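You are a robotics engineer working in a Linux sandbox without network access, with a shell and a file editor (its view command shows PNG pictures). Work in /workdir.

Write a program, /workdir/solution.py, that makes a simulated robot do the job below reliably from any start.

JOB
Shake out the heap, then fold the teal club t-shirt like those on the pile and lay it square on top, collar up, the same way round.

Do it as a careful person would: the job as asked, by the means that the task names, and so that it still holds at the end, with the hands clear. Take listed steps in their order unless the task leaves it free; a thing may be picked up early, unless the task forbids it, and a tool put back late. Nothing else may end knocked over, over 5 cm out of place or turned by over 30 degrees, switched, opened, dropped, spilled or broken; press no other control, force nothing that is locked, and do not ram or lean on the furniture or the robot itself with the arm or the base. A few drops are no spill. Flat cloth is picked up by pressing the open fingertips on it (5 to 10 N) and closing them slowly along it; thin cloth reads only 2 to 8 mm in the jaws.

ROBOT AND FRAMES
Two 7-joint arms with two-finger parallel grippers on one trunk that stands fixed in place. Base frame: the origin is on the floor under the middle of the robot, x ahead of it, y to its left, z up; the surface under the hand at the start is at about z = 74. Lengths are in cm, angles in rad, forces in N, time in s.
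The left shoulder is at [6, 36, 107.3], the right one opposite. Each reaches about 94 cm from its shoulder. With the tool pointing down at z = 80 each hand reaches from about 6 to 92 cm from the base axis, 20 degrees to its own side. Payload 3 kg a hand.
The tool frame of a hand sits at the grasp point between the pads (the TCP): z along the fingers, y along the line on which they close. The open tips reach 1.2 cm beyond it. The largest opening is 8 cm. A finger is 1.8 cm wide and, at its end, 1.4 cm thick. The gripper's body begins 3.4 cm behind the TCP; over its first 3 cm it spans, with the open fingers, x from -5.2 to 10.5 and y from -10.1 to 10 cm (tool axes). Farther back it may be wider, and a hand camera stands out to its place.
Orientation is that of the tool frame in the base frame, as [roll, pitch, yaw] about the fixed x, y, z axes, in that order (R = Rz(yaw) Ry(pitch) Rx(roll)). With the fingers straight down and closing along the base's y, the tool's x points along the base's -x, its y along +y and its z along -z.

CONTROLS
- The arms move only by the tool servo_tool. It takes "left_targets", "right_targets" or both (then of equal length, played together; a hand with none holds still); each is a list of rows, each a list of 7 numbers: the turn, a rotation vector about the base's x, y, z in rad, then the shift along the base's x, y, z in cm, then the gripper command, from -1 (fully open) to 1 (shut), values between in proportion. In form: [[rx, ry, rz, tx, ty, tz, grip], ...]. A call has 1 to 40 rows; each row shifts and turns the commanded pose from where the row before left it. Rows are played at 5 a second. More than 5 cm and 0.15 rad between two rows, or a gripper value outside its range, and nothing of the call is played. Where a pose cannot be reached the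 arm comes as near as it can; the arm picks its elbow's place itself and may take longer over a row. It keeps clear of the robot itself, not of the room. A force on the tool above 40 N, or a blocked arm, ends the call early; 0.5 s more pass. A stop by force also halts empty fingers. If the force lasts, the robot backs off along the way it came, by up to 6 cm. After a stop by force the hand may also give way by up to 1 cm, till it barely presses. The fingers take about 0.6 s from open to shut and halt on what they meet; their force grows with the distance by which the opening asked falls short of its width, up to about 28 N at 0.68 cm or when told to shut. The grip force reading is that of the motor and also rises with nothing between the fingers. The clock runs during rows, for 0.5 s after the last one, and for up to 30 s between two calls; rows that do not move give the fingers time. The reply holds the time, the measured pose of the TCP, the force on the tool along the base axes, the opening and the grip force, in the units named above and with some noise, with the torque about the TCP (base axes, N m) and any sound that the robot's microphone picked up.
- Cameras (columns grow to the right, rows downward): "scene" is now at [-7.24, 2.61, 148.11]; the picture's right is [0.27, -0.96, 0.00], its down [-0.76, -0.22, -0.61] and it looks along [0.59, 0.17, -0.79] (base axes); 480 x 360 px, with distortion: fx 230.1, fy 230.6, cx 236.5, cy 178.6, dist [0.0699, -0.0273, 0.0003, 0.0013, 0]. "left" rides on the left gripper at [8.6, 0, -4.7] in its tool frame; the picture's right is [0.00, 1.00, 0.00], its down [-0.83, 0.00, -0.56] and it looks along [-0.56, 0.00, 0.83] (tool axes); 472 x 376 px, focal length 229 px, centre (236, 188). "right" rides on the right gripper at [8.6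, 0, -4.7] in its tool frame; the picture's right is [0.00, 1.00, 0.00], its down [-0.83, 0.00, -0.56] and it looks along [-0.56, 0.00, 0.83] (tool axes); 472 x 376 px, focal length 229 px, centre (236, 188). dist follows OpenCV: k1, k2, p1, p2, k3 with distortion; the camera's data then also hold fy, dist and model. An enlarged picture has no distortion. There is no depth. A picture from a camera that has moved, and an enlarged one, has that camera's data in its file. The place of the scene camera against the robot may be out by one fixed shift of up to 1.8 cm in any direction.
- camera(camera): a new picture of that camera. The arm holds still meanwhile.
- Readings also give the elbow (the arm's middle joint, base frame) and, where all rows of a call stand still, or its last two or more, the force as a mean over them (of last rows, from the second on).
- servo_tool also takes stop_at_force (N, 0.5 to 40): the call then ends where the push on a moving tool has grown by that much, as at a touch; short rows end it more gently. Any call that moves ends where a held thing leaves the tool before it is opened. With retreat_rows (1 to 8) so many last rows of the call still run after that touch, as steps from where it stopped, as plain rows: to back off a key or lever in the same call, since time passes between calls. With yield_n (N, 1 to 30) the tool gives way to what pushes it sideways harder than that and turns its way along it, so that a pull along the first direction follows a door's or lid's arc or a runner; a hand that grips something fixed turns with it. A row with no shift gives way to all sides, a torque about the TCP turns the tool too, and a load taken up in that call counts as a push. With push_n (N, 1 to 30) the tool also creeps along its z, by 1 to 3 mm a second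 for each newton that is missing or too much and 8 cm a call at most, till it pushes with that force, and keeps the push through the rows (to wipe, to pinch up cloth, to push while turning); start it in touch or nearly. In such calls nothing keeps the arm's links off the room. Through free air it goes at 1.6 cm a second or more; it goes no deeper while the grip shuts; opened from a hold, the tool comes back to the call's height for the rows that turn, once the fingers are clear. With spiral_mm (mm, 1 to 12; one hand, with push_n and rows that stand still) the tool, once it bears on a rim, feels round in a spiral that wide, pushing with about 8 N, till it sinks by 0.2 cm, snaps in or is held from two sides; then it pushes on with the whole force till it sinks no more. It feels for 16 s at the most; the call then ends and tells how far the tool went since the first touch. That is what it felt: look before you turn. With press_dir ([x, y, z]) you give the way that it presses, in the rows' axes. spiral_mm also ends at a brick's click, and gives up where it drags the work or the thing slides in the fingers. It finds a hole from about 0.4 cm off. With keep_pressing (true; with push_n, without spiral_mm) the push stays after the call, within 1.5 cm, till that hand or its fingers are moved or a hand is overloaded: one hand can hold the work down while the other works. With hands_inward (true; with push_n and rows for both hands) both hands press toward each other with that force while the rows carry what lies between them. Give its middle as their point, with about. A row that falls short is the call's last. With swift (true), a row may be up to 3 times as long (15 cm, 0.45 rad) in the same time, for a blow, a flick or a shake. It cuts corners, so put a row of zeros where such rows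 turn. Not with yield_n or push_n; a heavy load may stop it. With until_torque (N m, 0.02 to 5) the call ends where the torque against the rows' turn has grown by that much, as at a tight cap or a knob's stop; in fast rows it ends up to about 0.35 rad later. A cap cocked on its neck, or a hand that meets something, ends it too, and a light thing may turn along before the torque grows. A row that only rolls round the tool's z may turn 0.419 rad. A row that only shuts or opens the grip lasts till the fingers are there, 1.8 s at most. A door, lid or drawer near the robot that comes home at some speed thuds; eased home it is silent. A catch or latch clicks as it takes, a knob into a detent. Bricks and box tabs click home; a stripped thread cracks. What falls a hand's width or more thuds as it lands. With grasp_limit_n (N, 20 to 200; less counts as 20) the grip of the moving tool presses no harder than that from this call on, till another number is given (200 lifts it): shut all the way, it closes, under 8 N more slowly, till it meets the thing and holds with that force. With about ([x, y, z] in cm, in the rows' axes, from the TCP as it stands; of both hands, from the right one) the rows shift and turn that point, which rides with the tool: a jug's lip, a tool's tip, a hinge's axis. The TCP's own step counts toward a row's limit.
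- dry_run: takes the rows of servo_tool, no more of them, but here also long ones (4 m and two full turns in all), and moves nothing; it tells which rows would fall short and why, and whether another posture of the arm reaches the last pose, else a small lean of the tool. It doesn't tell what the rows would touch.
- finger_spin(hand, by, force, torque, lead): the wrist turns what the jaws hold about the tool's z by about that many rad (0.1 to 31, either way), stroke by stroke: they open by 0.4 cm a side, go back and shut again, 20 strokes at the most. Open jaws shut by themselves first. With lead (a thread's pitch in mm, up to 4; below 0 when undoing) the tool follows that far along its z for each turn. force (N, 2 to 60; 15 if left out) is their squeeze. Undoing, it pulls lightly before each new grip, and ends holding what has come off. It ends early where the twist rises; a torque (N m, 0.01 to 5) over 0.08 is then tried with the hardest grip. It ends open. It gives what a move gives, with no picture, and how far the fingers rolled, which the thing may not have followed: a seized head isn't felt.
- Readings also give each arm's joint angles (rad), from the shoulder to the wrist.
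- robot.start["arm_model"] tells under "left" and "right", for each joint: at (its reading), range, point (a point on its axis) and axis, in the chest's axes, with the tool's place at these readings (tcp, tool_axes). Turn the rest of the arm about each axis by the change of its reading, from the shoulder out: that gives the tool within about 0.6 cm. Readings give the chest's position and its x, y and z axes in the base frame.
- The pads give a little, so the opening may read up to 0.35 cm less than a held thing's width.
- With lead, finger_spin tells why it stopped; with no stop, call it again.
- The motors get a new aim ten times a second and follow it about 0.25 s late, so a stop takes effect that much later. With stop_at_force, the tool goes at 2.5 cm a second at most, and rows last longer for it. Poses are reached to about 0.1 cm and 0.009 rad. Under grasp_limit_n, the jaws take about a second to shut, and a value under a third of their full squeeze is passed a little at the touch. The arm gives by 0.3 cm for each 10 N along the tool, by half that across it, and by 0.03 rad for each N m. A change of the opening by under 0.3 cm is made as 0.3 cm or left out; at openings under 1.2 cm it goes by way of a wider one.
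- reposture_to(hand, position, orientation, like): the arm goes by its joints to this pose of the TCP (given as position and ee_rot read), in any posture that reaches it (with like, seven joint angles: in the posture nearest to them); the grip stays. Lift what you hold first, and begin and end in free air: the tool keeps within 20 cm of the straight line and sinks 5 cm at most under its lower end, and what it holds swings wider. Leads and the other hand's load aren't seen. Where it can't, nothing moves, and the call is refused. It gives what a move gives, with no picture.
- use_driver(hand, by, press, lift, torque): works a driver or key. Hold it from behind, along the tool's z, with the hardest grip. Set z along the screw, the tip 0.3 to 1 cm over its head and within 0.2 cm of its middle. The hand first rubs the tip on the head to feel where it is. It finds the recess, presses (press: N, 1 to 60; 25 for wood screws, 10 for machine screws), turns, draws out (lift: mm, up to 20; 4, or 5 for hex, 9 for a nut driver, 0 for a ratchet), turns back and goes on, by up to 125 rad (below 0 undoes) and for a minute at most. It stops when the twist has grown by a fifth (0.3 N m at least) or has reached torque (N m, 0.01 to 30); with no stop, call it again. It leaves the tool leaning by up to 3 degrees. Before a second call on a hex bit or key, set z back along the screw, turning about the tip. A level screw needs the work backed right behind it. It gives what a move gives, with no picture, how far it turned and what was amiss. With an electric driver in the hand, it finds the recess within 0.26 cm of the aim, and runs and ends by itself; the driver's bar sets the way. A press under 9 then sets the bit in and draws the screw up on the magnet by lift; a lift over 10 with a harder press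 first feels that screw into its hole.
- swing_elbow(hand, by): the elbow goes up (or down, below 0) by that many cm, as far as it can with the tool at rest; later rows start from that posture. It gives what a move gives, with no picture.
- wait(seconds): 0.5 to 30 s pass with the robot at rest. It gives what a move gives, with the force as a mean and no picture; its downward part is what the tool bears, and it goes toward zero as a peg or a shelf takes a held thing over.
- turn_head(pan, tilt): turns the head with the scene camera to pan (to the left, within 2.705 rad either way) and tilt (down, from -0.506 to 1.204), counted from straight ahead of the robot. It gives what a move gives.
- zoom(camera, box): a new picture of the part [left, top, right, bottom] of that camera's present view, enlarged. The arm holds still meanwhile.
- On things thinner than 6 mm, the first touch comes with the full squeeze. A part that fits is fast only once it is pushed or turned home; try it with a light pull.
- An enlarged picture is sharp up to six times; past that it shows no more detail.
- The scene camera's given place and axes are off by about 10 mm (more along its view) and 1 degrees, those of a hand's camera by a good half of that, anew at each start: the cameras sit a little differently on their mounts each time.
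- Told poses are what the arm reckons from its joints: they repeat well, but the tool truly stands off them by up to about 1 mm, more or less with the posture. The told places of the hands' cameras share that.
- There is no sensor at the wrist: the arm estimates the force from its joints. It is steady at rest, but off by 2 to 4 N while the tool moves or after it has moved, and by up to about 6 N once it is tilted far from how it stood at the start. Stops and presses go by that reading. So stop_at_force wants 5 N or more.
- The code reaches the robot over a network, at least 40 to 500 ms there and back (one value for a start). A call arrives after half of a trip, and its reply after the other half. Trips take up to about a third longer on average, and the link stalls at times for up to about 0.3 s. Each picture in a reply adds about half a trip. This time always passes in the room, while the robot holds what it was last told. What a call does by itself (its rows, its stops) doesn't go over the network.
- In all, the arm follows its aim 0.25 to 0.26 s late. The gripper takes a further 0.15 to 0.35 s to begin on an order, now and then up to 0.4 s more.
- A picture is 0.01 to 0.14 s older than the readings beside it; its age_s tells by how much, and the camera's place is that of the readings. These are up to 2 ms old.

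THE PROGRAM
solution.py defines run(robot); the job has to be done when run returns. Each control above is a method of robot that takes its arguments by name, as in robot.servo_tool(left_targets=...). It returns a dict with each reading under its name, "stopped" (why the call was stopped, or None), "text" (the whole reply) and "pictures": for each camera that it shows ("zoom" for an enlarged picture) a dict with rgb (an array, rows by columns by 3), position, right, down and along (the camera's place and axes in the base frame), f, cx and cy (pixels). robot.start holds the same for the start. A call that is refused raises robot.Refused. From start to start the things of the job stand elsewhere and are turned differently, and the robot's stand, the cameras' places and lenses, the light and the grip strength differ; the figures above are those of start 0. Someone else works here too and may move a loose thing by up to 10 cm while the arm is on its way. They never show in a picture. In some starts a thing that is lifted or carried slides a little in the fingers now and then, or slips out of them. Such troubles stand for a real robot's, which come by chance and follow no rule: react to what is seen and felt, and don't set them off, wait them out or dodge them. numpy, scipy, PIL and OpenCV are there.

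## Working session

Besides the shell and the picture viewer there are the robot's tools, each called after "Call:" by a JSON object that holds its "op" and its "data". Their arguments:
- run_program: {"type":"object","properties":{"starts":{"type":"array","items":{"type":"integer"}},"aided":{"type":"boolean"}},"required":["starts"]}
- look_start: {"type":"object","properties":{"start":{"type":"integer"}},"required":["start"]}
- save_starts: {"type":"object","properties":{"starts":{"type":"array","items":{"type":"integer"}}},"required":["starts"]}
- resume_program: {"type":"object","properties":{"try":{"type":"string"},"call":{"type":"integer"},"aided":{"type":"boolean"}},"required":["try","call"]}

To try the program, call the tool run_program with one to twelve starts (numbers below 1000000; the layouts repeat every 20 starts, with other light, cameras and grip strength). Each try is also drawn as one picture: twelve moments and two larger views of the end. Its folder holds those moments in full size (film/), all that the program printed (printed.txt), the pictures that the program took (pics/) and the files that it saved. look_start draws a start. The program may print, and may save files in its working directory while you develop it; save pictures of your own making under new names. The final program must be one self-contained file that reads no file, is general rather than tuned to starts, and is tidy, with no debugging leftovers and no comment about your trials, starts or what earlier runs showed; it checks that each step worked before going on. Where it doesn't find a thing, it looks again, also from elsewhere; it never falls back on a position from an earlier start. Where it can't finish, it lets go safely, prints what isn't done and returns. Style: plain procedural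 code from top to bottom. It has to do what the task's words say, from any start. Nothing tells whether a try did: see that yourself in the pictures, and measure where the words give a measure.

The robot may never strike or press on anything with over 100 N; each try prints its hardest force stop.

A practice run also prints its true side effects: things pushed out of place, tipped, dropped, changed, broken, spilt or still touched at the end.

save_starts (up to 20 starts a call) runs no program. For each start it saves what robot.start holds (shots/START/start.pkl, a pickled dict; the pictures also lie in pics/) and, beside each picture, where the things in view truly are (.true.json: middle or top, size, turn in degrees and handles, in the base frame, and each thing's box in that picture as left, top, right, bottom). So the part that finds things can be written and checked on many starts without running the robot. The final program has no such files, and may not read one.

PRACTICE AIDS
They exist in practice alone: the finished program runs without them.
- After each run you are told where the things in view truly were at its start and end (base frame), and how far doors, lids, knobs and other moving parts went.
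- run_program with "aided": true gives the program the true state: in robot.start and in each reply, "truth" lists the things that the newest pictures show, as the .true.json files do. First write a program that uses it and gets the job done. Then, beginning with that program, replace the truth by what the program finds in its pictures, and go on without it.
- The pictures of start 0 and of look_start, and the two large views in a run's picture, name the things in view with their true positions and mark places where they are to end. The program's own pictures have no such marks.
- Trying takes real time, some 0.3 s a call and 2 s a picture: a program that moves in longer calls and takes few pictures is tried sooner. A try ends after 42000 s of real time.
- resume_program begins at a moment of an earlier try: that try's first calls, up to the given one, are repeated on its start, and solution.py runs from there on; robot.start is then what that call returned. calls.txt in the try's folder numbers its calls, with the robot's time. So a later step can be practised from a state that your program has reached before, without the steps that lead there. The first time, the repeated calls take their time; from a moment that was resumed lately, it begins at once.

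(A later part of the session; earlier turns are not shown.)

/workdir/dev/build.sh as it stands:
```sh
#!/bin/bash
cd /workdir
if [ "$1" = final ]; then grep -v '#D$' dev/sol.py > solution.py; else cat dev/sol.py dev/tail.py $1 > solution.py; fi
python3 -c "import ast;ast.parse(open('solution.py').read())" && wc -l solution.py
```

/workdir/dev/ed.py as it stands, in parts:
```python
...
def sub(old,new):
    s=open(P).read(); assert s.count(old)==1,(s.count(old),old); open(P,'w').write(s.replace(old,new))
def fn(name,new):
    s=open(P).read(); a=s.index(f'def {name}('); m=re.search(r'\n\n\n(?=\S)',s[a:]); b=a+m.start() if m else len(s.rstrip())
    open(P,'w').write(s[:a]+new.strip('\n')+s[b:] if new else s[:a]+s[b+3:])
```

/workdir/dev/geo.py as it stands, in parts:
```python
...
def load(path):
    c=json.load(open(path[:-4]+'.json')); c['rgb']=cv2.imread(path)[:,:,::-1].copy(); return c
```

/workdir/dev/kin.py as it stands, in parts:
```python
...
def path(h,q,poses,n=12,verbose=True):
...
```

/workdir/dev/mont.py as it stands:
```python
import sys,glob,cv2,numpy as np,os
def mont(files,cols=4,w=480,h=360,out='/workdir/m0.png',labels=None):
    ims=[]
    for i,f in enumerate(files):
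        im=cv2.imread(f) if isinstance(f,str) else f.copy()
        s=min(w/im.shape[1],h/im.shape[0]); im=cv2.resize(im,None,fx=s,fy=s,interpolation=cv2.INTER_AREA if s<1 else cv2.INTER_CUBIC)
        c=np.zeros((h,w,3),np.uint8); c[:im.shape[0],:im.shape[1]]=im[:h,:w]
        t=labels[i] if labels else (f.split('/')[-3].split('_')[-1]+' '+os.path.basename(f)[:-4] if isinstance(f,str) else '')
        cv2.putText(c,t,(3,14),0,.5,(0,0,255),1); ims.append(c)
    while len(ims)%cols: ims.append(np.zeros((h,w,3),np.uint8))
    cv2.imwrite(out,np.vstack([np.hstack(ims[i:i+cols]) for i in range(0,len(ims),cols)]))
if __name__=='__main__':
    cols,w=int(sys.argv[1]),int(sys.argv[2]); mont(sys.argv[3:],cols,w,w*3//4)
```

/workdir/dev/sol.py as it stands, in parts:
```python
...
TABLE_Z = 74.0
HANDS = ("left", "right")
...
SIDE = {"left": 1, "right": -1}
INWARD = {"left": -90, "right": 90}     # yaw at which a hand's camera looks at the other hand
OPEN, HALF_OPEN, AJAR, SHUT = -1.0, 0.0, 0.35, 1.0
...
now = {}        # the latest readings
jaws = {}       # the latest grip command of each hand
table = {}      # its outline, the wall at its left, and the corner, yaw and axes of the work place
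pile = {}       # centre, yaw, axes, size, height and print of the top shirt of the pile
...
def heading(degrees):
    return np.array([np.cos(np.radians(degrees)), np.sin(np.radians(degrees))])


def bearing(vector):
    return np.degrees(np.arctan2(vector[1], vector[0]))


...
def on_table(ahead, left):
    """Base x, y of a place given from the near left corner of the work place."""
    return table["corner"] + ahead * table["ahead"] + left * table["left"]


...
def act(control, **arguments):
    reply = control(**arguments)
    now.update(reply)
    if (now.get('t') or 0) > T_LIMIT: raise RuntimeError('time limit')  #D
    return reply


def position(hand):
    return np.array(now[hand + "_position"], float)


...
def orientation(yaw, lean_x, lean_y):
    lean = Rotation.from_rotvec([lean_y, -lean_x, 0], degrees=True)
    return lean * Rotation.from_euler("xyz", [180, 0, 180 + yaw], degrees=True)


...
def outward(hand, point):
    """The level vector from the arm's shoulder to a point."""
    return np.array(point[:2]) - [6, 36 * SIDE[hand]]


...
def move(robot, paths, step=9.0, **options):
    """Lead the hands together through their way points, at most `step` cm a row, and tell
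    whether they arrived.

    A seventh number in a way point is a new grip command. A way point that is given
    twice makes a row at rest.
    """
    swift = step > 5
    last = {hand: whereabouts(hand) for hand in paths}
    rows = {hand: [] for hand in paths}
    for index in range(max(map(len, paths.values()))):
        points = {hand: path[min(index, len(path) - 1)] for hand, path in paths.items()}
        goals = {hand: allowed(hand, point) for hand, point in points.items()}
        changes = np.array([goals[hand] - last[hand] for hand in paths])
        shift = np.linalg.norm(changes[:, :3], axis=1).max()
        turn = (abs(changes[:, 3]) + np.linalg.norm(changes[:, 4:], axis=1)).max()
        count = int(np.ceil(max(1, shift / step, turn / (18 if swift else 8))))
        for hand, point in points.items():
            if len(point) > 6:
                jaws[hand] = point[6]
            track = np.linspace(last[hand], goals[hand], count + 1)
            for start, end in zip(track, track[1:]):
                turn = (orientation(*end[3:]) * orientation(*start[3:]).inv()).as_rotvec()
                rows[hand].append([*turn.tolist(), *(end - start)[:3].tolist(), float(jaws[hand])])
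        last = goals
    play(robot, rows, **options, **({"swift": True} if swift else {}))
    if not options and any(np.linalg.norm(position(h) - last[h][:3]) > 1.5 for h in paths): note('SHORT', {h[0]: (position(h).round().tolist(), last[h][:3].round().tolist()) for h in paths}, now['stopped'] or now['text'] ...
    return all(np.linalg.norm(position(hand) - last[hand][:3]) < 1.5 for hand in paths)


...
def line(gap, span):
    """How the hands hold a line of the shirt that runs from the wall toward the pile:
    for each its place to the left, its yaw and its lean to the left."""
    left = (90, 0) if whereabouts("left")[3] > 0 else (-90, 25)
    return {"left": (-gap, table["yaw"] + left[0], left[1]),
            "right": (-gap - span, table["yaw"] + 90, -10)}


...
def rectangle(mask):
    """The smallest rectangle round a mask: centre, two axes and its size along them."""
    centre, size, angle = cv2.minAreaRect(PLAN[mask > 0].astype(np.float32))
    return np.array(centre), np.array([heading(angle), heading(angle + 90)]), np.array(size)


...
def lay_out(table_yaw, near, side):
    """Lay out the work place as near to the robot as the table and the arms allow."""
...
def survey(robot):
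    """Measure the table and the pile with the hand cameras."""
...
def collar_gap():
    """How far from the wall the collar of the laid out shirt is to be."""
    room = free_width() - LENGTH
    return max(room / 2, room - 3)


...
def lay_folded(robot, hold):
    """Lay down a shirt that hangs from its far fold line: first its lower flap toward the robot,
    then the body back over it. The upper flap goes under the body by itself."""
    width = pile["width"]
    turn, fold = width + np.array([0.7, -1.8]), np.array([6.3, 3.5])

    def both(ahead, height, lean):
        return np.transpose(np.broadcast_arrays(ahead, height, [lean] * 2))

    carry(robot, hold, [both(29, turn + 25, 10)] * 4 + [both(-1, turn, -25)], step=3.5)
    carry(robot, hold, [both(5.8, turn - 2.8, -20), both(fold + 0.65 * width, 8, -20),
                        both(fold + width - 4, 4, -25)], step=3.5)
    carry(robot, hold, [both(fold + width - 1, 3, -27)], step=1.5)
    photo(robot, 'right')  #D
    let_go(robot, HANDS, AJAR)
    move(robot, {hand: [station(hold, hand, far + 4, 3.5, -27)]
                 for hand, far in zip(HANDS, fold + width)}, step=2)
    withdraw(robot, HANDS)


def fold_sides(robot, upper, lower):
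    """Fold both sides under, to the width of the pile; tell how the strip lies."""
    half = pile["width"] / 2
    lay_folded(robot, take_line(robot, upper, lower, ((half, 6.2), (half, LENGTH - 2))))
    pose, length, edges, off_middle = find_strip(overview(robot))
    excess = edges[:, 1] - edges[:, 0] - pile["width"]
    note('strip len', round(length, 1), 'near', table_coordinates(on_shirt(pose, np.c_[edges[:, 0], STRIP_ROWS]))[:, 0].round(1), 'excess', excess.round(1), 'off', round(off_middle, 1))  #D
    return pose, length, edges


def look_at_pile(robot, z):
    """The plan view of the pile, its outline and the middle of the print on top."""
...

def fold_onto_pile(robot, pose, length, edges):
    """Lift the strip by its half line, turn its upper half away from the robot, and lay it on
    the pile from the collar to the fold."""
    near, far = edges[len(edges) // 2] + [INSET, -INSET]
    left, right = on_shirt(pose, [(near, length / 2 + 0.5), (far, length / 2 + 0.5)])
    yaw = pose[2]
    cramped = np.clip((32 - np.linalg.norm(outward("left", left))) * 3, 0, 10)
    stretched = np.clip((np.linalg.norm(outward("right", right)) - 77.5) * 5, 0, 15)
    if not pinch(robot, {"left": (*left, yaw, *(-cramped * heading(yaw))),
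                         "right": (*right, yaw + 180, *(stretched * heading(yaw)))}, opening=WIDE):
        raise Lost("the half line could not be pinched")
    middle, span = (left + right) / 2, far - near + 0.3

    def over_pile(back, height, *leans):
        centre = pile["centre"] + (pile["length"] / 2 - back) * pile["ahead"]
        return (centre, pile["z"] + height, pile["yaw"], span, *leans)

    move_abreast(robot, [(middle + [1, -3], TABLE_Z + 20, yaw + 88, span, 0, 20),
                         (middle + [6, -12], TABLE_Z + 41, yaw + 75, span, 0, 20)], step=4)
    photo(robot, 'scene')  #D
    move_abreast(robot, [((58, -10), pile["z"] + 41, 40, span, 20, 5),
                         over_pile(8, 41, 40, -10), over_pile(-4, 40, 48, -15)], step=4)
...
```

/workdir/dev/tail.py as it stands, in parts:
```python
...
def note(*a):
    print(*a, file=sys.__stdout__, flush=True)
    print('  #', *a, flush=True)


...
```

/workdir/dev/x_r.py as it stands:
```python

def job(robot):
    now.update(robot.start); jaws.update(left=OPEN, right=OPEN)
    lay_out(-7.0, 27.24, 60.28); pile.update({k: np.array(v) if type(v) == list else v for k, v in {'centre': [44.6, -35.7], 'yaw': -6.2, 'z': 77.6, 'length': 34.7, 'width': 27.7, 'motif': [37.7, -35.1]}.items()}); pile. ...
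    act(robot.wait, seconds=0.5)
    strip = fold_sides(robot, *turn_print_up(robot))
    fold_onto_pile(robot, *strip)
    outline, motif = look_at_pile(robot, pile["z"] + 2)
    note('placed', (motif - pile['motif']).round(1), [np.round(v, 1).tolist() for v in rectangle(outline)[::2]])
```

```bash
cd /workdir; ls runs/015_start8 runs/015_start8/pics; cat runs/015_start8/calls.txt | tail -40; cat runs/015_start8/log.txt | tail -40 | cut -c1-260
```

```text
runs/015_start8:
calls.txt
d002_flat.png
d015_strip.png
film
film.png
log.txt
pics
printed.txt
solution.py

runs/015_start8/pics:
065_left.json
065_left.png
075_right.json
075_right.png
081_left.json
081_left.png
22 55.1 s servo_tool
23 58.0 s servo_tool
24 58.4 s camera
25 62.1 s servo_tool
26 62.5 s camera
27 64.6 s servo_tool
28 73.7 s servo_tool
29 77.2 s servo_tool
30 83.7 s servo_tool
31 84.8 s servo_tool
32 87.2 s servo_tool
33 90.6 s servo_tool
34 93.1 s servo_tool
35 96.2 s servo_tool
36 96.5 s camera
37 99.0 s servo_tool
38 107.8 s servo_tool
39 110.8 s servo_tool
40 115.3 s servo_tool
41 117.1 s servo_tool
42 120.3 s servo_tool
43 125.1 s servo_tool
44 127.9 s servo_tool
45 131.6 s servo_tool
46 132.9 s wait
47 133.2 s camera
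48 137.3 s servo_tool
49 138.9 s servo_tool
50 143.5 s servo_tool
51 146.4 s servo_tool
52 150.8 s servo_tool
53 155.0 s servo_tool
54 156.5 s servo_tool
55 156.8 s camera
56 159.1 s servo_tool
57 160.5 s servo_tool
58 163.4 s servo_tool
59 165.8 s reposture_to
60 166.1 s camera
61 171.2 s servo_tool
     l [68.8 42.3 77.1] w 2.61 F [0.3, -1.2, -1.8] elb [ 37.  35. 118.] q [ 0.11  0.97 -0.27  1.35  0.18  1.32  1.26]
     r [ 59.  -16.9  76.9] w 2.64 F [0.5, 2.0, -0.9] elb [ 34. -30. 124.] q [ 0.15  0.8   0.23  1.68 -0.18  1.19 -0.98]
     TRUE [[41.4, -15.5, 74.2], [51.4, -17.5, 74.1], [47.9, 39.0, 74.7], [60.3, 34.7, 74.1]] neck [57.2, 49.0, 74.2] open 0.51 top 76.6
[12] servo_tool fold_sides/lay_folded rows 3 real 9 t 160.5 
     l [73.9 41.7 77.5] w 2.61 F [0.2, 1.0, 0.5] elb [ 38.  36. 112.] q [ 0.06  1.18 -0.25  0.93  0.19  1.52  1.3 ]
     r [ 63.7 -17.5  77.5] w 2.64 F [0.3, 1.4, -0.9] elb [ 35. -30. 121.] q [ 0.14  0.9   0.22  1.46 -0.19  1.31 -1.03]
     TRUE [[41.4, -15.5, 74.2], [51.4, -17.5, 74.1], [47.9, 39.0, 74.7], [60.3, 34.7, 74.1]] neck [57.2, 49.0, 74.2] open 0.51 top 76.6
[13] servo_tool lay_folded/withdraw rows 10 real 2 t 163.4 
     l [ 73.9  35.1 102. ] w 7.99 F [-1.9, 2.4, 1.2] elb [ 27.  33. 132.] q [ 0.26  0.46 -0.3   1.58  0.15  1.12  1.38]
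     r [ 48. -30. 118.] w 7.99 F [-0.8, 3.1, -1.8] elb [  8. -35. 140.] q [-0.08 -0.21  0.18  1.97  0.07  1.71  0.09]
     TRUE [[41.4, -15.5, 74.2], [51.4, -17.5, 74.1], [47.9, 39.0, 74.7], [60.3, 34.7, 74.1]] neck [57.2, 49.0, 74.2] open 0.51 top 76.6
[14] reposture_to fold_sides/lay_folded/withdraw/reposture rows 0 real 4 t 165.8 
     l [ 50.  18. 120.] w 7.99 F [0.2, -0.1, 0.2] elb [ 14.  33. 139.] q [0.24 0.01 0.09 1.69 0.14 1.86 0.33]
     r [ 48. -30. 118.] w 7.99 F [-0.4, 2.9, -1.3] elb [  8. -35. 140.] q [-0.08 -0.2   0.18  1.96  0.07  1.72  0.09]
     TRUE [[41.4, -15.5, 74.2], [51.4, -17.5, 74.1], [47.9, 39.0, 74.7], [60.3, 34.7, 74.1]] neck [57.2, 49.0, 74.2] open 0.51 top 76.6
[15] camera fold_sides/overview/photo rows 0 real 0 t None 
     TRUE [[41.4, -15.5, 74.2], [51.4, -17.5, 74.1], [47.9, 39.0, 74.7], [60.3, 34.7, 74.1]] neck [57.2, 49.0, 74.2] open 0.51 top 76.6
  # strip len 68.5 near [6.9 6.3 5.8 5.2 4.9 4.7 4.7] excess [-1.  -1.6 -2.2 -2.3 -1.9 -1.6 -1.7] off 0.7
[16] servo_tool fold_onto_pile/pinch rows 15 real 4 t 171.2 
     l [42.2 17.2 87.2] w 7.0 F [-0.5, -1.3, 1.2] elb [ 13.  32. 139.] q [ 0.22 -0.    0.26  2.68  0.03  0.49  0.29]
     r [59.2 14.  84.9] w 7.0 F [-0.1, 1.4, -0.6] elb [ 36. -26. 117.] q [ 0.12  1.12  0.95  1.35 -0.93  1.15 -1.79]
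     TRUE [[41.4, -15.5, 74.2], [51.4, -17.5, 74.1], [47.9, 39.0, 74.7], [60.3, 34.7, 74.1]] neck [57.2, 49.0, 74.2] open 0.51 top 76.6
  # SHORT {'l': ([42.0, 17.0, 87.0], [42.0, 17.0, 76.0]), 'r': ([59.0, 14.0, 85.0], [59.0, 14.0, 76.0])} elbow: [35.5, -25.71, 116.9]
left joints allow a turn about the tool's z of: [1.745, -1.745]
right joints allow a turn about the tool's z of: [0.0, -1.92]
chest position: [-0.0, 0.01, 107.31]
chest axes: [[1.0, 0.0001, 0.0], [-0.0001, 1.0, 0.0001], [0.0, -0.0001, 1.0]]
head pan, tilt: [0.099, 0.501] ['fold_onto_pile', 'pinch']
  # Traceback (most recent call last):
  File "solution.py", line 976, in run
    job(Spy(robot))
    ~~~^^^^^^^^^^^^
  File "solution.py", line 986, in job
    fold_onto_pile(robot, *strip)
    ~~~~~~~~~~~~~~^^^^^^^^^^^^^^^
  File "solution.py", line 856, in fold_onto_pile
    raise Lost("the half line could not be pinched")
<run_path>.Lost: the half line could not be pinched

  # calls 16 sim 171.2 real 218
```

View /workdir/start0/pics/000_scene.png

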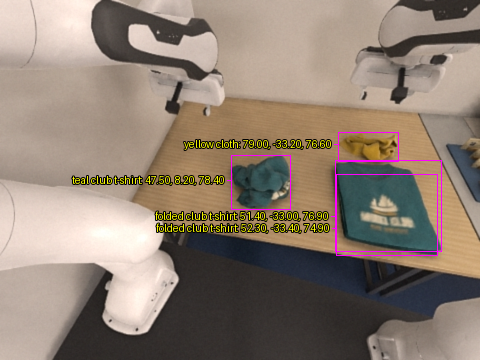

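```bash
cd /workdir; cat dev/ed.py; cat > /tmp/e.py <<'EOF'
import sys; sys.path.insert(0,'dev')
from ed import *
sub("now['stopped'] or now['text'][-300:], [f.name", "now['stopped'] or now['text'][:400].split('left_position')[0], [f.name")
sub("""    cramped = np.clip((32 - np.linalg.norm(outward("left", left))) * 3, 0, 10)
    stretched = np.clip((np.linalg.norm(outward("right", right)) - 77.5) * 5, 0, 15)""",
"""    cramped = np.clip((33 - np.linalg.norm(outward("left", left))) * 2.5, -6, 10)
    stretched = np.clip((np.linalg.norm(outward("right", right)) - 77) * 3, -6, 15)""")
sub("""    width = pile["width"]
    turn, fold""", """    width = pile["width"] + 1.5
    turn, fold""")
sub("""    half = pile["width"] / 2
""", """    half = pile["width"] / 2 + 1
""")
EOF
python3 /tmp/e.py; dev/build.sh dev/x_r.py
```

```text
import re
P='/workdir/dev/sol.py'
def sub(old,new):
    s=open(P).read(); assert s.count(old)==1,(s.count(old),old); open(P,'w').write(s.replace(old,new))
def fn(name,new):
    s=open(P).read(); a=s.index(f'def {name}('); m=re.search(r'\n\n\n(?=\S)',s[a:]); b=a+m.start() if m else len(s.rstrip())
    open(P,'w').write(s[:a]+new.strip('\n')+s[b:] if new else s[:a]+s[b+3:])
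988 solution.py
```

Call:
{"op": "resume_program", "data": {"try": "012_start8", "call": 45, "aided": true}}

```text
start 8: the program ran to its end; ended at 188 s after 19 calls; force stops 0; side effects: club tee is still touched; picture: runs/016_start8/film.png
truly, at the start (base frame, cm): teal club t-shirt middle [50.7, 5.9, 78.4], its own corners (two of the hem, then the upper outer ends) [[60.0, 5.6, 74.3], [49.4, 4.2, 74.2], [60.1, 17.4, 75.2], [56.8, -0.8, 74.1]], the middle of its top edge [40.2, 10.3, 74.4], 12% lying open; yellow cloth middle [72.7, -41.2, 76.6], its own corners [[70.5, -41.0, 74.1], [74.8, -51.8, 75.6], [80.0, -33.7, 76.0], [76.1, -27.7, 74.2]], 21% lying open; folded club t-shirt middle [45.8, -35.2, 76.9], turned -96.0 degrees; folded club t-shirt middle [46.6, -35.7, 74.9], turned -98.0 degrees
truly, at the end (base frame, cm): teal club t-shirt middle [52.8, 14.9, 78.0], its own corners (two of the hem, then the upper outer ends) [[43.8, -8.6, 74.2], [54.9, -11.4, 74.2], [49.7, 27.2, 74.5], [60.9, 22.1, 74.1]], the middle of its top edge [58.4, 37.6, 74.4], 39% lying open
table -7.0 [34.5 57.5] work -7.0 [37.4 56.1]
flat 0.48 0.15 [51.8 49.3  0.3] [54.5 52.3 -5.3] print 113.375
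pinch take_line {'l': ([66.7, 43.1, 75.5], 0.36), 'r': ([63.1, -16.1, 75.6], 0.33)} [(75.5, 6.8), (75.6, 5.3)] 9.8 
strip len 68.0 near [7.4 6.9 6.3 5.6 5.  4.9 5.5] excess [-0.2 -1.2 -1.5 -1.6 -1.2 -0.7 -1. ] off 0.2
pinch fold_onto_pile {'l': ([42.0, 17.2, 75.8], 0.66), 'r': ([60.6, 14.0, 75.7], 0.79)} [(75.74, 7.3), (75.66, 8.2)] 10.2 
SHORT {'l': ([43.0, 15.0, 87.0], [49.0, 7.0, 115.0]), 'r': ([61.0, 11.0, 90.0], [66.0, -0.0, 115.0])} t: 187.6
 ['fold_onto_pile', 'move_abreast']
, 20),
    ~~~~~~~~~~~~^^^^^^^^^^^^^^^^^^^^^^^^^^^^^^^^^^^^^^^^^^^^^^^^^^^^^^^^^^^^^^^^^
                         (middle + [6, -12], TABLE_Z + 41, yaw + 75, span, 0, 20)], step=4)
                         ^^^^^^^^^^^^^^^^^^^^^^^^^^^^^^^^^^^^^^^^^^^^^^^^^^^^^^^^^^^^^^^^^^
  File "solution.py", line 843, in move_abreast
    raise Lost("the arms were held up")
<run_path>.Lost: the arms were held up

calls 19 sim 187.6 real 464
```

```bash
cd /workdir; tail -32 runs/016_start8/log.txt | cut -c1-260; cat runs/016_start8/calls.txt | tail -6; python3 - <<'EOF'
import pickle
d=pickle.load(open('shots/8/start.pkl','rb')); print(d['text'][:1500]); print(d.keys())
EOF
```

```text
     TRUE [[42.6, -15.0, 74.2], [54.2, -18.2, 74.1], [49.1, 38.4, 74.5], [61.2, 34.2, 74.1]] neck [57.4, 48.8, 74.2] open 0.52 top 76.4
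[15] camera fold_sides/overview/photo rows 0 real 1 t None 
     TRUE [[42.6, -15.0, 74.2], [54.2, -18.2, 74.1], [49.1, 38.4, 74.5], [61.2, 34.2, 74.1]] neck [57.4, 48.8, 74.2] open 0.52 top 76.4
  # strip len 68.0 near [7.4 6.9 6.3 5.6 5.  4.9 5.5] excess [-0.2 -1.2 -1.5 -1.6 -1.2 -0.7 -1. ] off 0.2
[16] servo_tool fold_onto_pile/pinch rows 15 real 9 t 174.0 
     l [41.9 17.3 76. ] w 7.0 F [-1.3, 1.4, 1.5] elb [ 24.  28. 133.] q [ 0.45  0.39 -0.09  2.67 -0.62 -0.02  0.84]
     r [60.5 13.9 75.9] w 7.0 F [0.3, 0.8, -0.4] elb [ 33. -20. 114.] q [ 0.43  1.13  0.45  1.18 -0.4   0.98 -2.08]
     TRUE [[42.6, -15.0, 74.2], [54.2, -18.2, 74.1], [49.1, 38.4, 74.5], [61.2, 34.2, 74.1]] neck [57.4, 48.8, 74.2] open 0.52 top 76.3
[17] servo_tool fold_onto_pile/pinch rows 4 real 18 t 175.6 
     l [42.  17.2 75.7] w 7.0 F [-2.1, 2.3, 7.3] elb [ 24.  28. 133.] q [ 0.46  0.4  -0.1   2.66 -0.62 -0.03  0.84]
     r [60.6 14.  75.7] w 7.0 F [-1.4, 1.1, 8.2] elb [ 33. -20. 114.] q [ 0.43  1.14  0.45  1.18 -0.41  0.97 -2.08]
     TRUE [[42.6, -15.0, 74.2], [54.2, -18.2, 74.1], [49.1, 38.4, 74.5], [61.2, 34.2, 74.1]] neck [57.4, 48.8, 74.2] open 0.52 top 76.3
[18] servo_tool fold_onto_pile/pinch rows 8 real 135 t 185.8 
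     l [42.  17.2 75.8] w 0.66 F [-1.2, 1.9, 7.0] elb [ 24.  28. 133.] q [ 0.47  0.4  -0.1   2.66 -0.62 -0.03  0.84]
     r [60.6 14.  75.7] w 0.79 F [-0.2, -0.2, 7.1] elb [ 33. -20. 114.] q [ 0.43  1.14  0.45  1.18 -0.4   0.98 -2.08]
     TRUE [[42.7, -12.5, 74.2], [54.5, -15.4, 74.2], [48.8, 36.0, 74.6], [60.9, 31.9, 74.1]] neck [57.0, 46.4, 74.2] open 0.49 top 77.6
  # pinch fold_onto_pile {'l': ([42.0, 17.2, 75.8], 0.66), 'r': ([60.6, 14.0, 75.7], 0.79)} [(75.74, 7.3), (75.66, 8.2)] 10.2 
[19] servo_tool fold_onto_pile/move_abreast rows 12 real 23 t 187.6 
     l [42.6 15.4 87.4] w 0.66 F [-1.6, -1.2, 2.1] elb [ 14.  31. 138.] q [ 0.39  0.04  0.16  2.59 -0.37  0.62  0.67]
     r [61.2 11.2 89.8] w 0.73 F [0.0, 2.0, -1.2] elb [ 32. -27. 125.] q [ 0.14  0.79  0.64  1.59 -0.28  0.75 -2.15]
     TRUE [[43.8, -8.6, 74.2], [54.9, -11.4, 74.2], [49.7, 27.2, 74.5], [60.9, 22.1, 74.1]] neck [58.4, 37.6, 74.4] open 0.39 top 91.3
  # SHORT {'l': ([43.0, 15.0, 87.0], [49.0, 7.0, 115.0]), 'r': ([61.0, 11.0, 90.0], [66.0, -0.0, 115.0])} t: 187.6
 ['fold_onto_pile', 'move_abreast']
  # , 20),
    ~~~~~~~~~~~~^^^^^^^^^^^^^^^^^^^^^^^^^^^^^^^^^^^^^^^^^^^^^^^^^^^^^^^^^^^^^^^^^
                         (middle + [6, -12], TABLE_Z + 41, yaw + 75, span, 0, 20)], step=4)
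                         ^^^^^^^^^^^^^^^^^^^^^^^^^^^^^^^^^^^^^^^^^^^^^^^^^^^^^^^^^^^^^^^^^^
  File "solution.py", line 843, in move_abreast
    raise Lost("the arms were held up")
<run_path>.Lost: the arms were held up

  # calls 19 sim 187.6 real 464
59 169.8 s reposture_to
60 170.0 s camera
61 174.0 s servo_tool
62 175.6 s servo_tool
63 185.8 s servo_tool
64 187.6 s servo_tool
t: 0.0
left_position: [47.63, 27.28, 105.5]
left_ee_rot: [-3.142, 0.0, 3.142]
left_ft_force: [0.0, 0.0, 0.0]
left_moment: [0.0, 0.0, 0.0]
left_width: 7.99
left_gripper_force: 0.1
left_joint angles: [0.08, -0.353, 0.12, 2.487, 0.049, 1.005, 0.168]
left_elbow: [2.71, 35.31, 139.8]
right_position: [67.83, -16.53, 107.37]
right_ee_rot: [3.141, 0.0, 3.14]
right_ft_force: [0.0, 0.0, 0.0]
right_moment: [0.0, 0.0, 0.0]
right_width: 7.99
right_gripper_force: 0.1
right_joint angles: [0.236, 0.307, 0.08, 1.653, -0.026, 1.183, 0.323]
right_elbow: [22.7, -31.31, 134.92]
chest position: [-0.0, 0.01, 107.31]
chest axes: [[1.0, -0.0003, 0.0], [0.0003, 1.0, 0.0], [0.0, 0.0, 1.0]]
head pan, tilt: [0.155, 0.873]
dict_keys(['stopped', 'text', 't', 'left_position', 'left_ee_rot', 'left_ft_force', 'left_moment', 'left_width', 'left_gripper_force', 'left_joint angles', 'left_elbow', 'right_position', 'right_ee_rot', 'right_ft_force', 'right_moment', 'right_width', 'right_gripper_force', 'right_joint angles', 'right_elbow', 'chest position', 'chest axes', 'head pan, tilt', 'pictures', 'arm_model'])
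```

View /workdir/runs/016_start8/film.png

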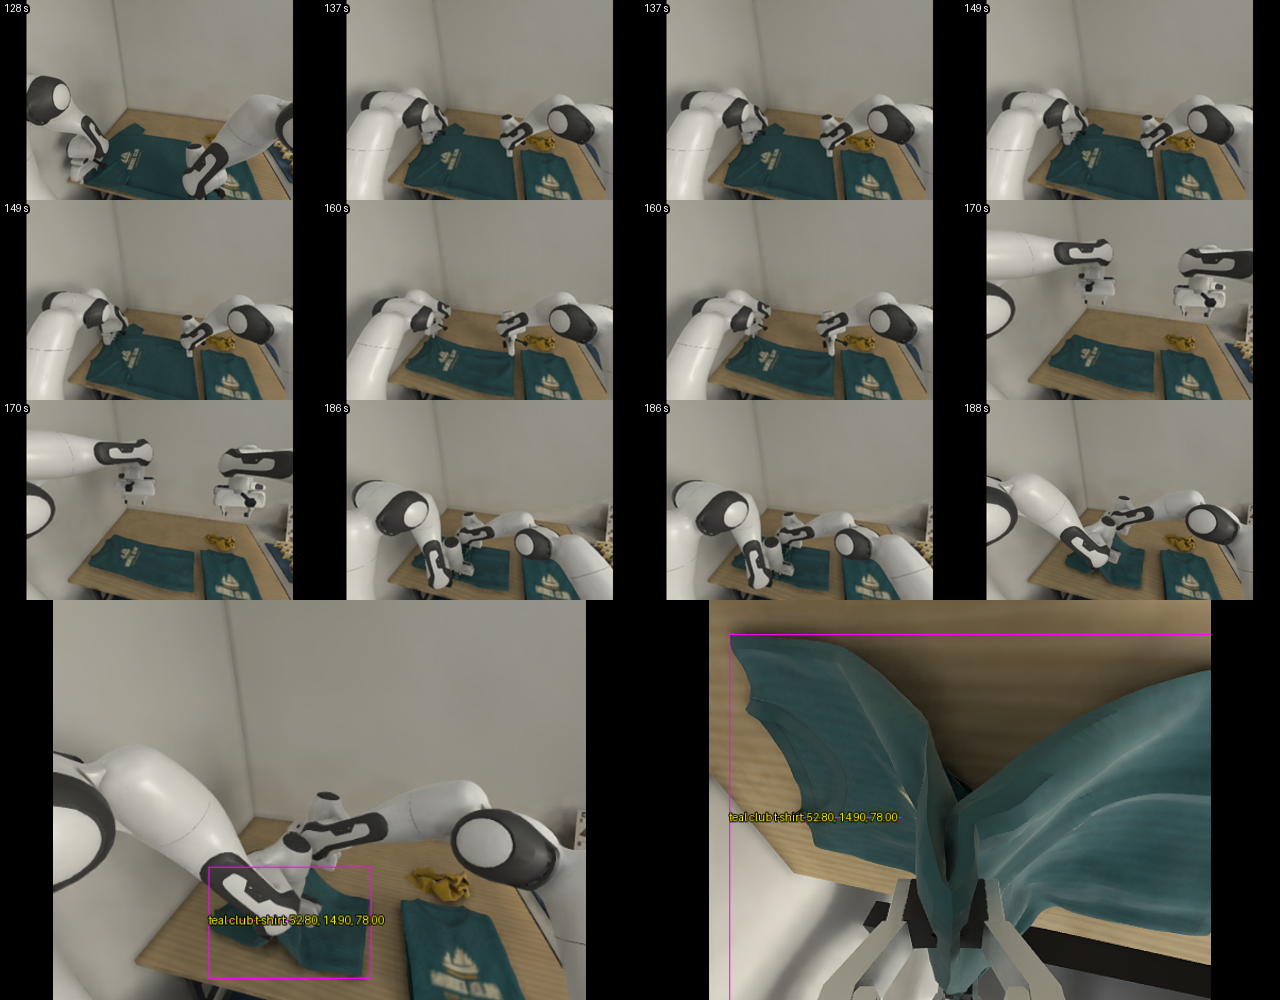

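```bash
cd /workdir; cat dev/x_arm.py; grep -h "# table\|# pile" runs/012_*/log.txt | cut -c1-200
```

```text
def job(robot):
    global holds, pinch, TABLE_Z, photo
    now.update(robot.start)
    jaws.update(left=OPEN, right=OPEN)
    survey(robot)
    holds = lambda hand: True
    photo = lambda *a: None
    up = [0]

    def pinch(robot, places, grip=0):
        return move(robot, {h: [(*([p[0], p[1], TABLE_Z + up[0]] + a * orientation(*p[2:]).apply([0, 0, -1])), *p[2:]) for a in (11, 11, 5, 3.5)] for h, p in places.items()})
    pose = np.array([*on_table(22, -collar_gap()), table["yaw"]])
    for step in (1, 2):
        try:
            if step == 0:
                lay_flat(robot, take_line(robot, pose, pose, (SHOULDER_HOLD, HEM_CORNER - 2)))
            if step == 1:
                lay_folded(robot, take_line(robot, pose, pose, ((14, 5.6), (14, 67.7))), np.full(2, 27.6))
            if step == 2:
                up[0] = 0; pinch = lambda robot, places: move(robot, {h: [(*([p[0], p[1], TABLE_Z] + a * orientation(*p[2:]).apply([0, 0, -1])), *p[2:]) for a in (19, 17)] for h, p in places.items()})
                fold_onto_pile(robot, np.array([*on_table(17, -collar_gap()), table["yaw"]]), 69.5, np.tile([-14., 14], (7, 1)))
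        except Lost as e:
            note('LOST', step, e)

    for hand in HANDS:
        length = 76
        jaws.update(left=OPEN, right=OPEN)
        globals()['hanging_length'] = lambda *a: 76
        hang(robot, hand)
        trail(robot, hand, 76 if hand == "left" else 40)
  # table 6.0 [20.4 56.7] work 2.4 [27.9 57.6]
  # pile {'centre': [51.5, -33.5], 'yaw': 6.7, 'z': 76.6, 'length': 34.9, 'width': 27.9, 'motif': [44.4, -34.2]} free 76.8
  # table 1.0 [20.8 56.1] work 0.0 [28.  55.6]
  # pile {'centre': [43.2, -32.2], 'yaw': 1.1, 'z': 77.0, 'length': 34.7, 'width': 27.5, 'motif': [36.1, -32.6]} free 73.7
  # table -6.0 [29.4 52.5] work -3.4 [32.2 50.3]
  # pile {'centre': [41.5, -40.2], 'yaw': -4.2, 'z': 77.0, 'length': 34.8, 'width': 27.7, 'motif': [34.5, -39.7]} free 75.8
  # table -2.0 [26.2 54.9] work -0.9 [29.1 53.4]
  # pile {'centre': [45.4, -39.2], 'yaw': 0.0, 'z': 77.2, 'length': 35.0, 'width': 27.8, 'motif': [38.2, -39.3]} free 78.3
  # table -1.0 [25.2 54.8] work -0.2 [28.2 53.5]
  # pile {'centre': [44.9, -36.9], 'yaw': 0.0, 'z': 76.8, 'length': 35.0, 'width': 27.5, 'motif': [37.8, -36.6]} free 76.5
  # pile moved [-0.1  0.1]
  # table 5.0 [21.4 56.8] work 2.2 [28.  57.3]
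  # pile {'centre': [50.7, -32.7], 'yaw': 7.1, 'z': 77.6, 'length': 34.5, 'width': 27.6, 'motif': [43.6, -33.3]} free 75.6
  # table 6.0 [18.1 59.5] work 0.6 [28.  61.2]
  # pile {'centre': [48.4, -29.8], 'yaw': 8.4, 'z': 77.4, 'length': 35.0, 'width': 27.9, 'motif': [41.2, -30.8]} free 75.0
  # table 2.0 [23.8 55.6] work 1.1 [28. 55.]
  # pile {'centre': [47.7, -32.8], 'yaw': 3.2, 'z': 77.0, 'length': 34.7, 'width': 27.6, 'motif': [40.6, -33.3]} free 73.8
  # table 2.0 [22.3 57.1] work 0.0 [28.  56.9]
  # pile {'centre': [47.4, -35.0], 'yaw': 2.7, 'z': 77.8, 'length': 34.9, 'width': 27.6, 'motif': [40.3, -35.1]} free 77.2
  # table 4.0 [19.9 56.3] work 0.0 [28.  57.1]
  # pile {'centre': [47.7, -34.4], 'yaw': 6.8, 'z': 77.4, 'length': 35.0, 'width': 27.8, 'motif': [40.8, -35.2]} free 75.6
  # table -7.0 [34.5 57.5] work -7.0 [37.4 56.1]
  # pile {'centre': [44.6, -35.7], 'yaw': -6.2, 'z': 77.6, 'length': 34.7, 'width': 27.7, 'motif': [37.7, -35.1]} free 76.2
  # pile moved [-0.  0.]
  # table -7.0 [32.8 52.1] work -6.2 [35.7 50.5]
  # pile {'centre': [44.0, -33.6], 'yaw': -4.2, 'z': 77.0, 'length': 34.8, 'width': 27.7, 'motif': [36.9, -33.1]} free 68.3
```

```bash
cd /workdir; cat > /tmp/e.py <<'EOF'
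import sys; sys.path.insert(0,'dev')
from ed import *
sub("now['stopped'] or now['text'][:400].split('left_position')[0], [f.name", "now['stopped'] or '', [f.name")
fn('abreast','''
def abreast(centre, z, yaw, span, *lean):
    """Way points for two hands side by side that face along a yaw, with the wrists apart."""
    sides = {hand: SIDE[hand] * heading(yaw + 90) for hand in HANDS}
    return {hand: (*(centre + span / 2 * side), z, yaw + INWARD[hand], *(lean - 8 * side))
            for hand, side in sides.items()}
''')
EOF
python3 /tmp/e.py
cat > dev/x_arm.py <<'EOF'

def job(robot):
    global holds, pinch, TABLE_Z, photo
    now.update(robot.start)
    jaws.update(left=OPEN, right=OPEN)
    survey(robot)
    holds = lambda hand: True
    photo = lambda *a: None
    pinch = lambda robot, places, opening: move(robot, {h: [(*([p[0], p[1], TABLE_Z] + a * orientation(*p[2:]).apply([0, 0, -1])), *p[2:]) for a in (19, 15)] for h, p in places.items()})
    fold_onto_pile(robot, np.array([*on_table(19, -collar_gap()), table["yaw"]]), 69.5, np.tile([-13.1, 13.1], (7, 1)))
EOF
dev/build.sh dev/x_arm.py
```

```text
990 solution.py
```

Call:
{"op": "run_program", "data": {"starts": [0,4,8,10,9,1], "aided": true}}

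```text
start 0: the program ran to its end; ended at 32 s after 18 calls; force stops 0; side effects: none; picture: runs/017_start0/film.png
truly, at the start (base frame, cm): teal club t-shirt middle [47.5, 8.2, 78.4], its own corners (two of the hem, then the upper outer ends) [[56.7, 9.8, 74.3], [46.6, 6.2, 74.2], [54.3, 21.4, 75.2], [54.9, 2.9, 74.1]], the middle of its top edge [36.3, 10.3, 74.4], 12% lying open; folded club t-shirt middle [51.4, -33.0, 76.9], turned -84.0 degrees; folded club t-shirt middle [52.3, -33.4, 74.9], turned -85.0 degrees; yellow cloth middle [79.0, -33.2, 76.6], its own corners [[76.8, -33.4, 74.1], [83.3, -43.1, 75.6], [84.5, -24.4, 76.0], [79.5, -19.3, 74.2]], 21% lying open
truly, at the end (base frame, cm): teal club t-shirt middle [47.5, 8.2, 78.4], its own corners (two of the hem, then the upper outer ends) [[56.7, 9.8, 74.3], [46.6, 6.2, 74.2], [54.3, 21.4, 75.2], [54.9, 2.9, 74.1]], the middle of its top edge [36.3, 10.3, 74.4], 12% lying open; folded club t-shirt middle [51.3, -33.1, 76.9], turned -84.0 degrees; folded club t-shirt middle [52.3, -33.4, 74.9], turned -85.0 degrees
table 6.0 [20.4 56.7] work 2.4 [27.9 57.6]
pile {'centre': [51.6, -33.4], 'yaw': 6.7, 'z': 76.4, 'length': 35.2, 'width': 28.0, 'motif': [44.4, -34.2]} free 76.7
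calls 18 sim 32.2 real 32

start 4: the program ran to its end; ended at 32 s after 18 calls; force stops 0; side effects: none; picture: runs/017_start4/film.png
truly, at the start (base frame, cm): teal club t-shirt middle [45.2, 11.9, 78.4], its own corners (two of the hem, then the upper outer ends) [[35.9, 10.8, 74.3], [46.2, 13.7, 74.2], [37.6, -0.9, 75.2], [38.2, 17.6, 74.1]], the middle of its top edge [56.3, 9.1, 74.4], 12% lying open; folded club t-shirt middle [47.8, -32.8, 76.9], turned -87.0 degrees
truly, at the end (base frame, cm): teal club t-shirt middle [45.2, 11.9, 78.4], its own corners (two of the hem, then the upper outer ends) [[35.9, 10.8, 74.3], [46.2, 13.7, 74.2], [37.6, -0.9, 75.2], [38.2, 17.6, 74.1]], the middle of its top edge [56.3, 9.1, 74.4], 12% lying open; folded club t-shirt middle [47.8, -32.8, 76.9], turned -87.0 degrees; folded club t-shirt middle [48.7, -33.2, 74.9], turned -89.0 degrees; hut roof middle [60.4, -76.9, 77.2], turned -88.0 degrees
table 2.0 [23.8 55.6] work 1.1 [28. 55.]
pile {'centre': [47.8, -33.0], 'yaw': 4.1, 'z': 77.0, 'length': 34.8, 'width': 27.7, 'motif': [40.6, -33.3]} free 73.6
calls 18 sim 31.9 real 25

start 8: the program ran to its end; ended at 37 s after 18 calls; force stops 0; side effects: none; picture: runs/017_start8/film.png
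truly, at the start (base frame, cm): teal club t-shirt middle [50.7, 5.9, 78.4], its own corners (two of the hem, then the upper outer ends) [[60.0, 5.6, 74.3], [49.4, 4.2, 74.2], [60.1, 17.4, 75.2], [56.8, -0.8, 74.1]], the middle of its top edge [40.2, 10.3, 74.4], 12% lying open; yellow cloth middle [72.7, -41.2, 76.6], its own corners [[70.5, -41.0, 74.1], [74.8, -51.8, 75.6], [80.0, -33.7, 76.0], [76.1, -27.7, 74.2]], 21% lying open; folded club t-shirt middle [45.8, -35.2, 76.9], turned -96.0 degrees; folded club t-shirt middle [46.6, -35.7, 74.9], turned -98.0 degrees
truly, at the end (base frame, cm): teal club t-shirt middle [50.7, 5.9, 78.4], its own corners (two of the hem, then the upper outer ends) [[60.0, 5.6, 74.3], [49.4, 4.2, 74.2], [60.1, 17.4, 75.2], [56.8, -0.8, 74.1]], the middle of its top edge [40.2, 10.3, 74.4], 12% lying open; folded club t-shirt middle [45.8, -35.2, 76.9], turned -96.0 degrees; folded club t-shirt middle [46.6, -35.7, 74.9], turned -98.0 degrees; yellow cloth middle [72.7, -41.2, 76.6], its own corners [[70.5, -41.0, 74.1], [74.8, -51.8, 75.6], [80.0, -33.7, 76.0], [76.1, -27.7, 74.2]], 21% lying open; hut roof middle [51.1, -79.5, 77.2], turned -97.0 degrees; end wall middle [58.3, -80.3, 77.6], turned -97.0 degrees
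table -7.0 [34.5 57.5] work -7.0 [37.4 56.1]
pile {'centre': [44.6, -36.0], 'yaw': -5.2, 'z': 77.4, 'length': 34.9, 'width': 27.8, 'motif': [37.6, -35.1]} free 76.0
calls 18 sim 37.1 real 29

start 10: the program ran to its end; ended at 39 s after 18 calls; force stops 0; side effects: none; picture: runs/017_start10/film.png
truly, at the start (base frame, cm): teal club t-shirt middle [45.0, 5.9, 78.4], its own corners (two of the hem, then the upper outer ends) [[35.7, 6.0, 74.3], [46.3, 7.6, 74.2], [35.9, -5.8, 75.2], [38.7, 12.4, 74.1]], the middle of its top edge [55.6, 1.8, 74.4], 12% lying open; folded club t-shirt middle [42.5, -40.0, 76.9], turned -94.0 degrees; folded club t-shirt middle [43.3, -40.4, 74.9], turned -96.0 degrees; yellow cloth middle [69.6, -45.3, 76.6], its own corners [[67.3, -45.1, 74.1], [71.9, -55.8, 75.6], [76.6, -37.6, 76.0], [72.6, -31.7, 74.2]], 21% lying open
truly, at the end (base frame, cm): teal club t-shirt middle [45.0, 5.9, 78.4], its own corners (two of the hem, then the upper outer ends) [[35.7, 6.0, 74.3], [46.3, 7.6, 74.2], [35.9, -5.8, 75.2], [38.7, 12.4, 74.1]], the middle of its top edge [55.6, 1.8, 74.4], 12% lying open; folded club t-shirt middle [42.5, -40.0, 76.9], turned -94.0 degrees; folded club t-shirt middle [43.3, -40.4, 74.9], turned -96.0 degrees; yellow cloth middle [69.6, -45.3, 76.6], its own corners [[67.3, -45.1, 74.1], [71.9, -55.8, 75.6], [76.6, -37.6, 76.0], [72.6, -31.7, 74.2]], 21% lying open
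table -6.0 [29.4 52.5] work -3.4 [32.2 50.3]
pile {'centre': [41.6, -40.5], 'yaw': -3.4, 'z': 76.8, 'length': 35.0, 'width': 27.9, 'motif': [34.5, -39.7]} free 76.1
calls 18 sim 38.4 real 31

start 9: the program ran to its end; ended at 35 s after 18 calls; force stops 0; side effects: none; picture: runs/017_start9/film.png
truly, at the start (base frame, cm): teal club t-shirt middle [48.5, -0.2, 78.4], its own corners (two of the hem, then the upper outer ends) [[57.9, -0.5, 74.3], [47.2, -1.9, 74.2], [57.9, 11.3, 75.2], [54.6, -6.9, 74.1]], the middle of its top edge [38.0, 4.2, 74.4], 12% lying open; folded club t-shirt middle [44.4, -34.1, 76.9], turned -95.0 degrees; folded club t-shirt middle [45.0, -34.4, 74.9], turned -96.0 degrees; yellow cloth middle [70.6, -47.2, 76.6], its own corners [[68.4, -47.0, 74.1], [72.8, -57.8, 75.6], [77.9, -39.7, 76.0], [74.0, -33.7, 74.2]], 21% lying open
truly, at the end (base frame, cm): teal club t-shirt middle [48.5, -0.2, 78.4], its own corners (two of the hem, then the upper outer ends) [[57.9, -0.5, 74.3], [47.2, -1.9, 74.2], [57.9, 11.3, 75.2], [54.6, -6.9, 74.1]], the middle of its top edge [38.0, 4.2, 74.4], 12% lying open; folded club t-shirt middle [44.4, -34.1, 76.9], turned -95.0 degrees; folded club t-shirt middle [45.0, -34.4, 74.9], turned -96.0 degrees; yellow cloth middle [70.6, -47.2, 76.6], its own corners [[68.4, -47.0, 74.1], [72.8, -57.8, 75.6], [77.9, -39.7, 76.0], [74.0, -33.7, 74.2]], 21% lying open
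table -7.0 [32.8 52.1] work -6.2 [35.7 50.5]
pile {'centre': [44.0, -33.6], 'yaw': -4.1, 'z': 77.0, 'length': 34.8, 'width': 27.7, 'motif': [36.9, -33.1]} free 68.3
calls 18 sim 34.9 real 28

start 1: the program ran to its end; ended at 34 s after 18 calls; force stops 0; side effects: none; picture: runs/017_start1/film.png
truly, at the start (base frame, cm): teal club t-shirt middle [42.7, 11.7, 78.4], its own corners (two of the hem, then the upper outer ends) [[33.3, 10.8, 74.3], [43.7, 13.6, 74.2], [34.8, -0.9, 75.2], [35.7, 17.6, 74.1]], the middle of its top edge [53.6, 8.7, 74.4], 12% lying open; folded club t-shirt middle [44.1, -32.3, 76.9], turned -89.0 degrees; folded club t-shirt middle [44.9, -32.7, 74.9], turned -90.0 degrees
truly, at the end (base frame, cm): teal club t-shirt middle [42.7, 11.7, 78.4], its own corners (two of the hem, then the upper outer ends) [[33.3, 10.8, 74.3], [43.7, 13.6, 74.2], [34.8, -0.9, 75.2], [35.7, 17.6, 74.1]], the middle of its top edge [53.6, 8.7, 74.4], 12% lying open; folded club t-shirt middle [44.1, -32.3, 76.9], turned -89.0 degrees; folded club t-shirt middle [44.9, -32.7, 74.9], turned -90.0 degrees; hut roof middle [55.9, -77.4, 77.2], turned -89.0 degrees; yellow cloth middle [72.3, -36.6, 76.6], its own corners [[70.1, -36.7, 74.1], [75.8, -46.8, 75.6], [78.6, -28.3, 76.0], [73.9, -22.8, 74.2]], 21% lying open; end wall middle [63.1, -77.3, 77.6], turned -89.0 degrees
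table 1.0 [20.8 56.1] work 0.0 [28.  55.6]
pile {'centre': [43.2, -32.3], 'yaw': 1.1, 'z': 77.0, 'length': 34.7, 'width': 27.5, 'motif': [36.1, -32.6]} free 73.8
calls 18 sim 34.4 real 27
```

```bash
cd /workdir; cat > /tmp/e.py <<'EOF'
import sys; sys.path.insert(0,'dev')
from ed import *
sub('''def fold_onto_pile(robot, pose, length, edges):
    """Lift the strip by its half line, turn its upper half away from the robot, and lay it on
    the pile from the collar to the fold."""
''','''def take_half_line(robot, pose, length, edges):
    """Pinch all layers of the strip at both ends of its half line."""
''')
sub('''    middle, span = (left + right) / 2, far - near + 0.3

''','''

def lay_on_pile(robot):
    """Lift the strip by its half line, turn its upper half away from the robot, and lay it on
    the pile from the collar to the fold."""
    left, right = position("left")[:2], position("right")[:2]
    middle, span, yaw = (left + right) / 2, np.linalg.norm(right - left) + 0.3, bearing(right - left)

''')
sub('''            fold_onto_pile(robot, *strip)
''','''            take_half_line(robot, *strip)
            lay_on_pile(robot)
''')
EOF
python3 /tmp/e.py
cat > dev/x_r2.py <<'EOF'

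def job(robot):
    now.update(robot.start); jaws.update(left=SHUT, right=SHUT)
    lay_out(-7.0, 27.24, 60.28); pile.update({k: np.array(v) if type(v) == list else v for k, v in {'centre': [44.6, -35.7], 'yaw': -6.2, 'z': 77.6, 'length': 34.7, 'width': 27.7, 'motif': [37.7, -35.1]}.items()}); pile.update(ahead=heading(pile['yaw']), left=heading(pile['yaw'] + 90))
    act(robot.wait, seconds=0.5)
    lay_on_pile(robot)
    outline, motif = look_at_pile(robot, pile["z"] + 2)
    note('placed', (motif - pile['motif']).round(1), [np.round(v, 1).tolist() for v in rectangle(outline)[::2]])
    photo(robot, 'left')
EOF
dev/build.sh dev/x_r2.py
```

```text
995 solution.py
```

Call:
{"op": "resume_program", "data": {"try": "016_start8", "call": 63, "aided": true}}

```text
start 8: the program ran to its end; ended at 217 s after 15 calls; force stops 0; side effects: none; picture: runs/018_start8/film.png
truly, at the start (base frame, cm): teal club t-shirt middle [50.7, 5.9, 78.4], its own corners (two of the hem, then the upper outer ends) [[60.0, 5.6, 74.3], [49.4, 4.2, 74.2], [60.1, 17.4, 75.2], [56.8, -0.8, 74.1]], the middle of its top edge [40.2, 10.3, 74.4], 12% lying open; yellow cloth middle [72.7, -41.2, 76.6], its own corners [[70.5, -41.0, 74.1], [74.8, -51.8, 75.6], [80.0, -33.7, 76.0], [76.1, -27.7, 74.2]], 21% lying open; folded club t-shirt middle [45.8, -35.2, 76.9], turned -96.0 degrees; folded club t-shirt middle [46.6, -35.7, 74.9], turned -98.0 degrees
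truly, at the end (base frame, cm): teal club t-shirt middle [42.4, -35.9, 79.2], its own corners (two of the hem, then the upper outer ends) [[57.8, -32.6, 78.9], [55.9, -46.9, 79.3], [49.1, -38.4, 78.5], [50.6, -36.1, 78.4]], the middle of its top edge [60.2, -38.8, 78.1], 30% lying open; folded club t-shirt middle [45.8, -35.2, 76.9], turned -96.0 degrees; folded club t-shirt middle [46.6, -35.7, 74.9], turned -98.0 degrees
table -7.0 [34.5 57.5] work -7.0 [37.4 56.1]
placed [-1.3 -0.9] [[43.0, -36.9], [30.1, 36.4]]
calls 15 sim 216.1 real 270
```

```bash
cd /workdir; ls runs/018_start8 runs/018_start8/pics runs/018_start8/film; cat dev/mm.py; python3 dev/mm.py 3 600 - runs/018_start8/pics/*.png
```

```text
runs/018_start8:
calls.txt
d014_pile.png
film
film.png
log.txt
pics
printed.txt
solution.py

runs/018_start8/film:
00_128s.png
01_137s.png
02_149s.png
03_160s.png
04_170s.png
05_186s.png
06_186s.png
07_191s.png
08_196s.png
09_202s.png
10_212s.png
11_217s.png

runs/018_start8/pics:
090_scene.json
090_scene.png
092_scene.json
092_scene.png
094_scene.json
094_scene.png
095_right.json
095_right.png
102_right.json
102_right.png
103_left.json
103_left.png
import sys,glob,cv2,re; sys.path.insert(0,'/workdir/dev')
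from mont import mont
# mm.py cols width crop(x0,y0,x1,y1|-) files
cols,w=int(sys.argv[1]),int(sys.argv[2]); crop=None if sys.argv[3]=='-' else list(map(int,sys.argv[3].split(',')))
fs=sys.argv[4:]; ims=[cv2.imread(f) for f in fs]
if crop: ims=[i[crop[1]:crop[3],crop[0]:crop[2]] for i in ims]
lab=[re.search(r'start(\d+)',f).group(1)+' '+f.split('/')[-1][:-4] for f in fs]
mont(ims,cols,w,int(w*ims[0].shape[0]/ims[0].shape[1]),labels=lab)
```

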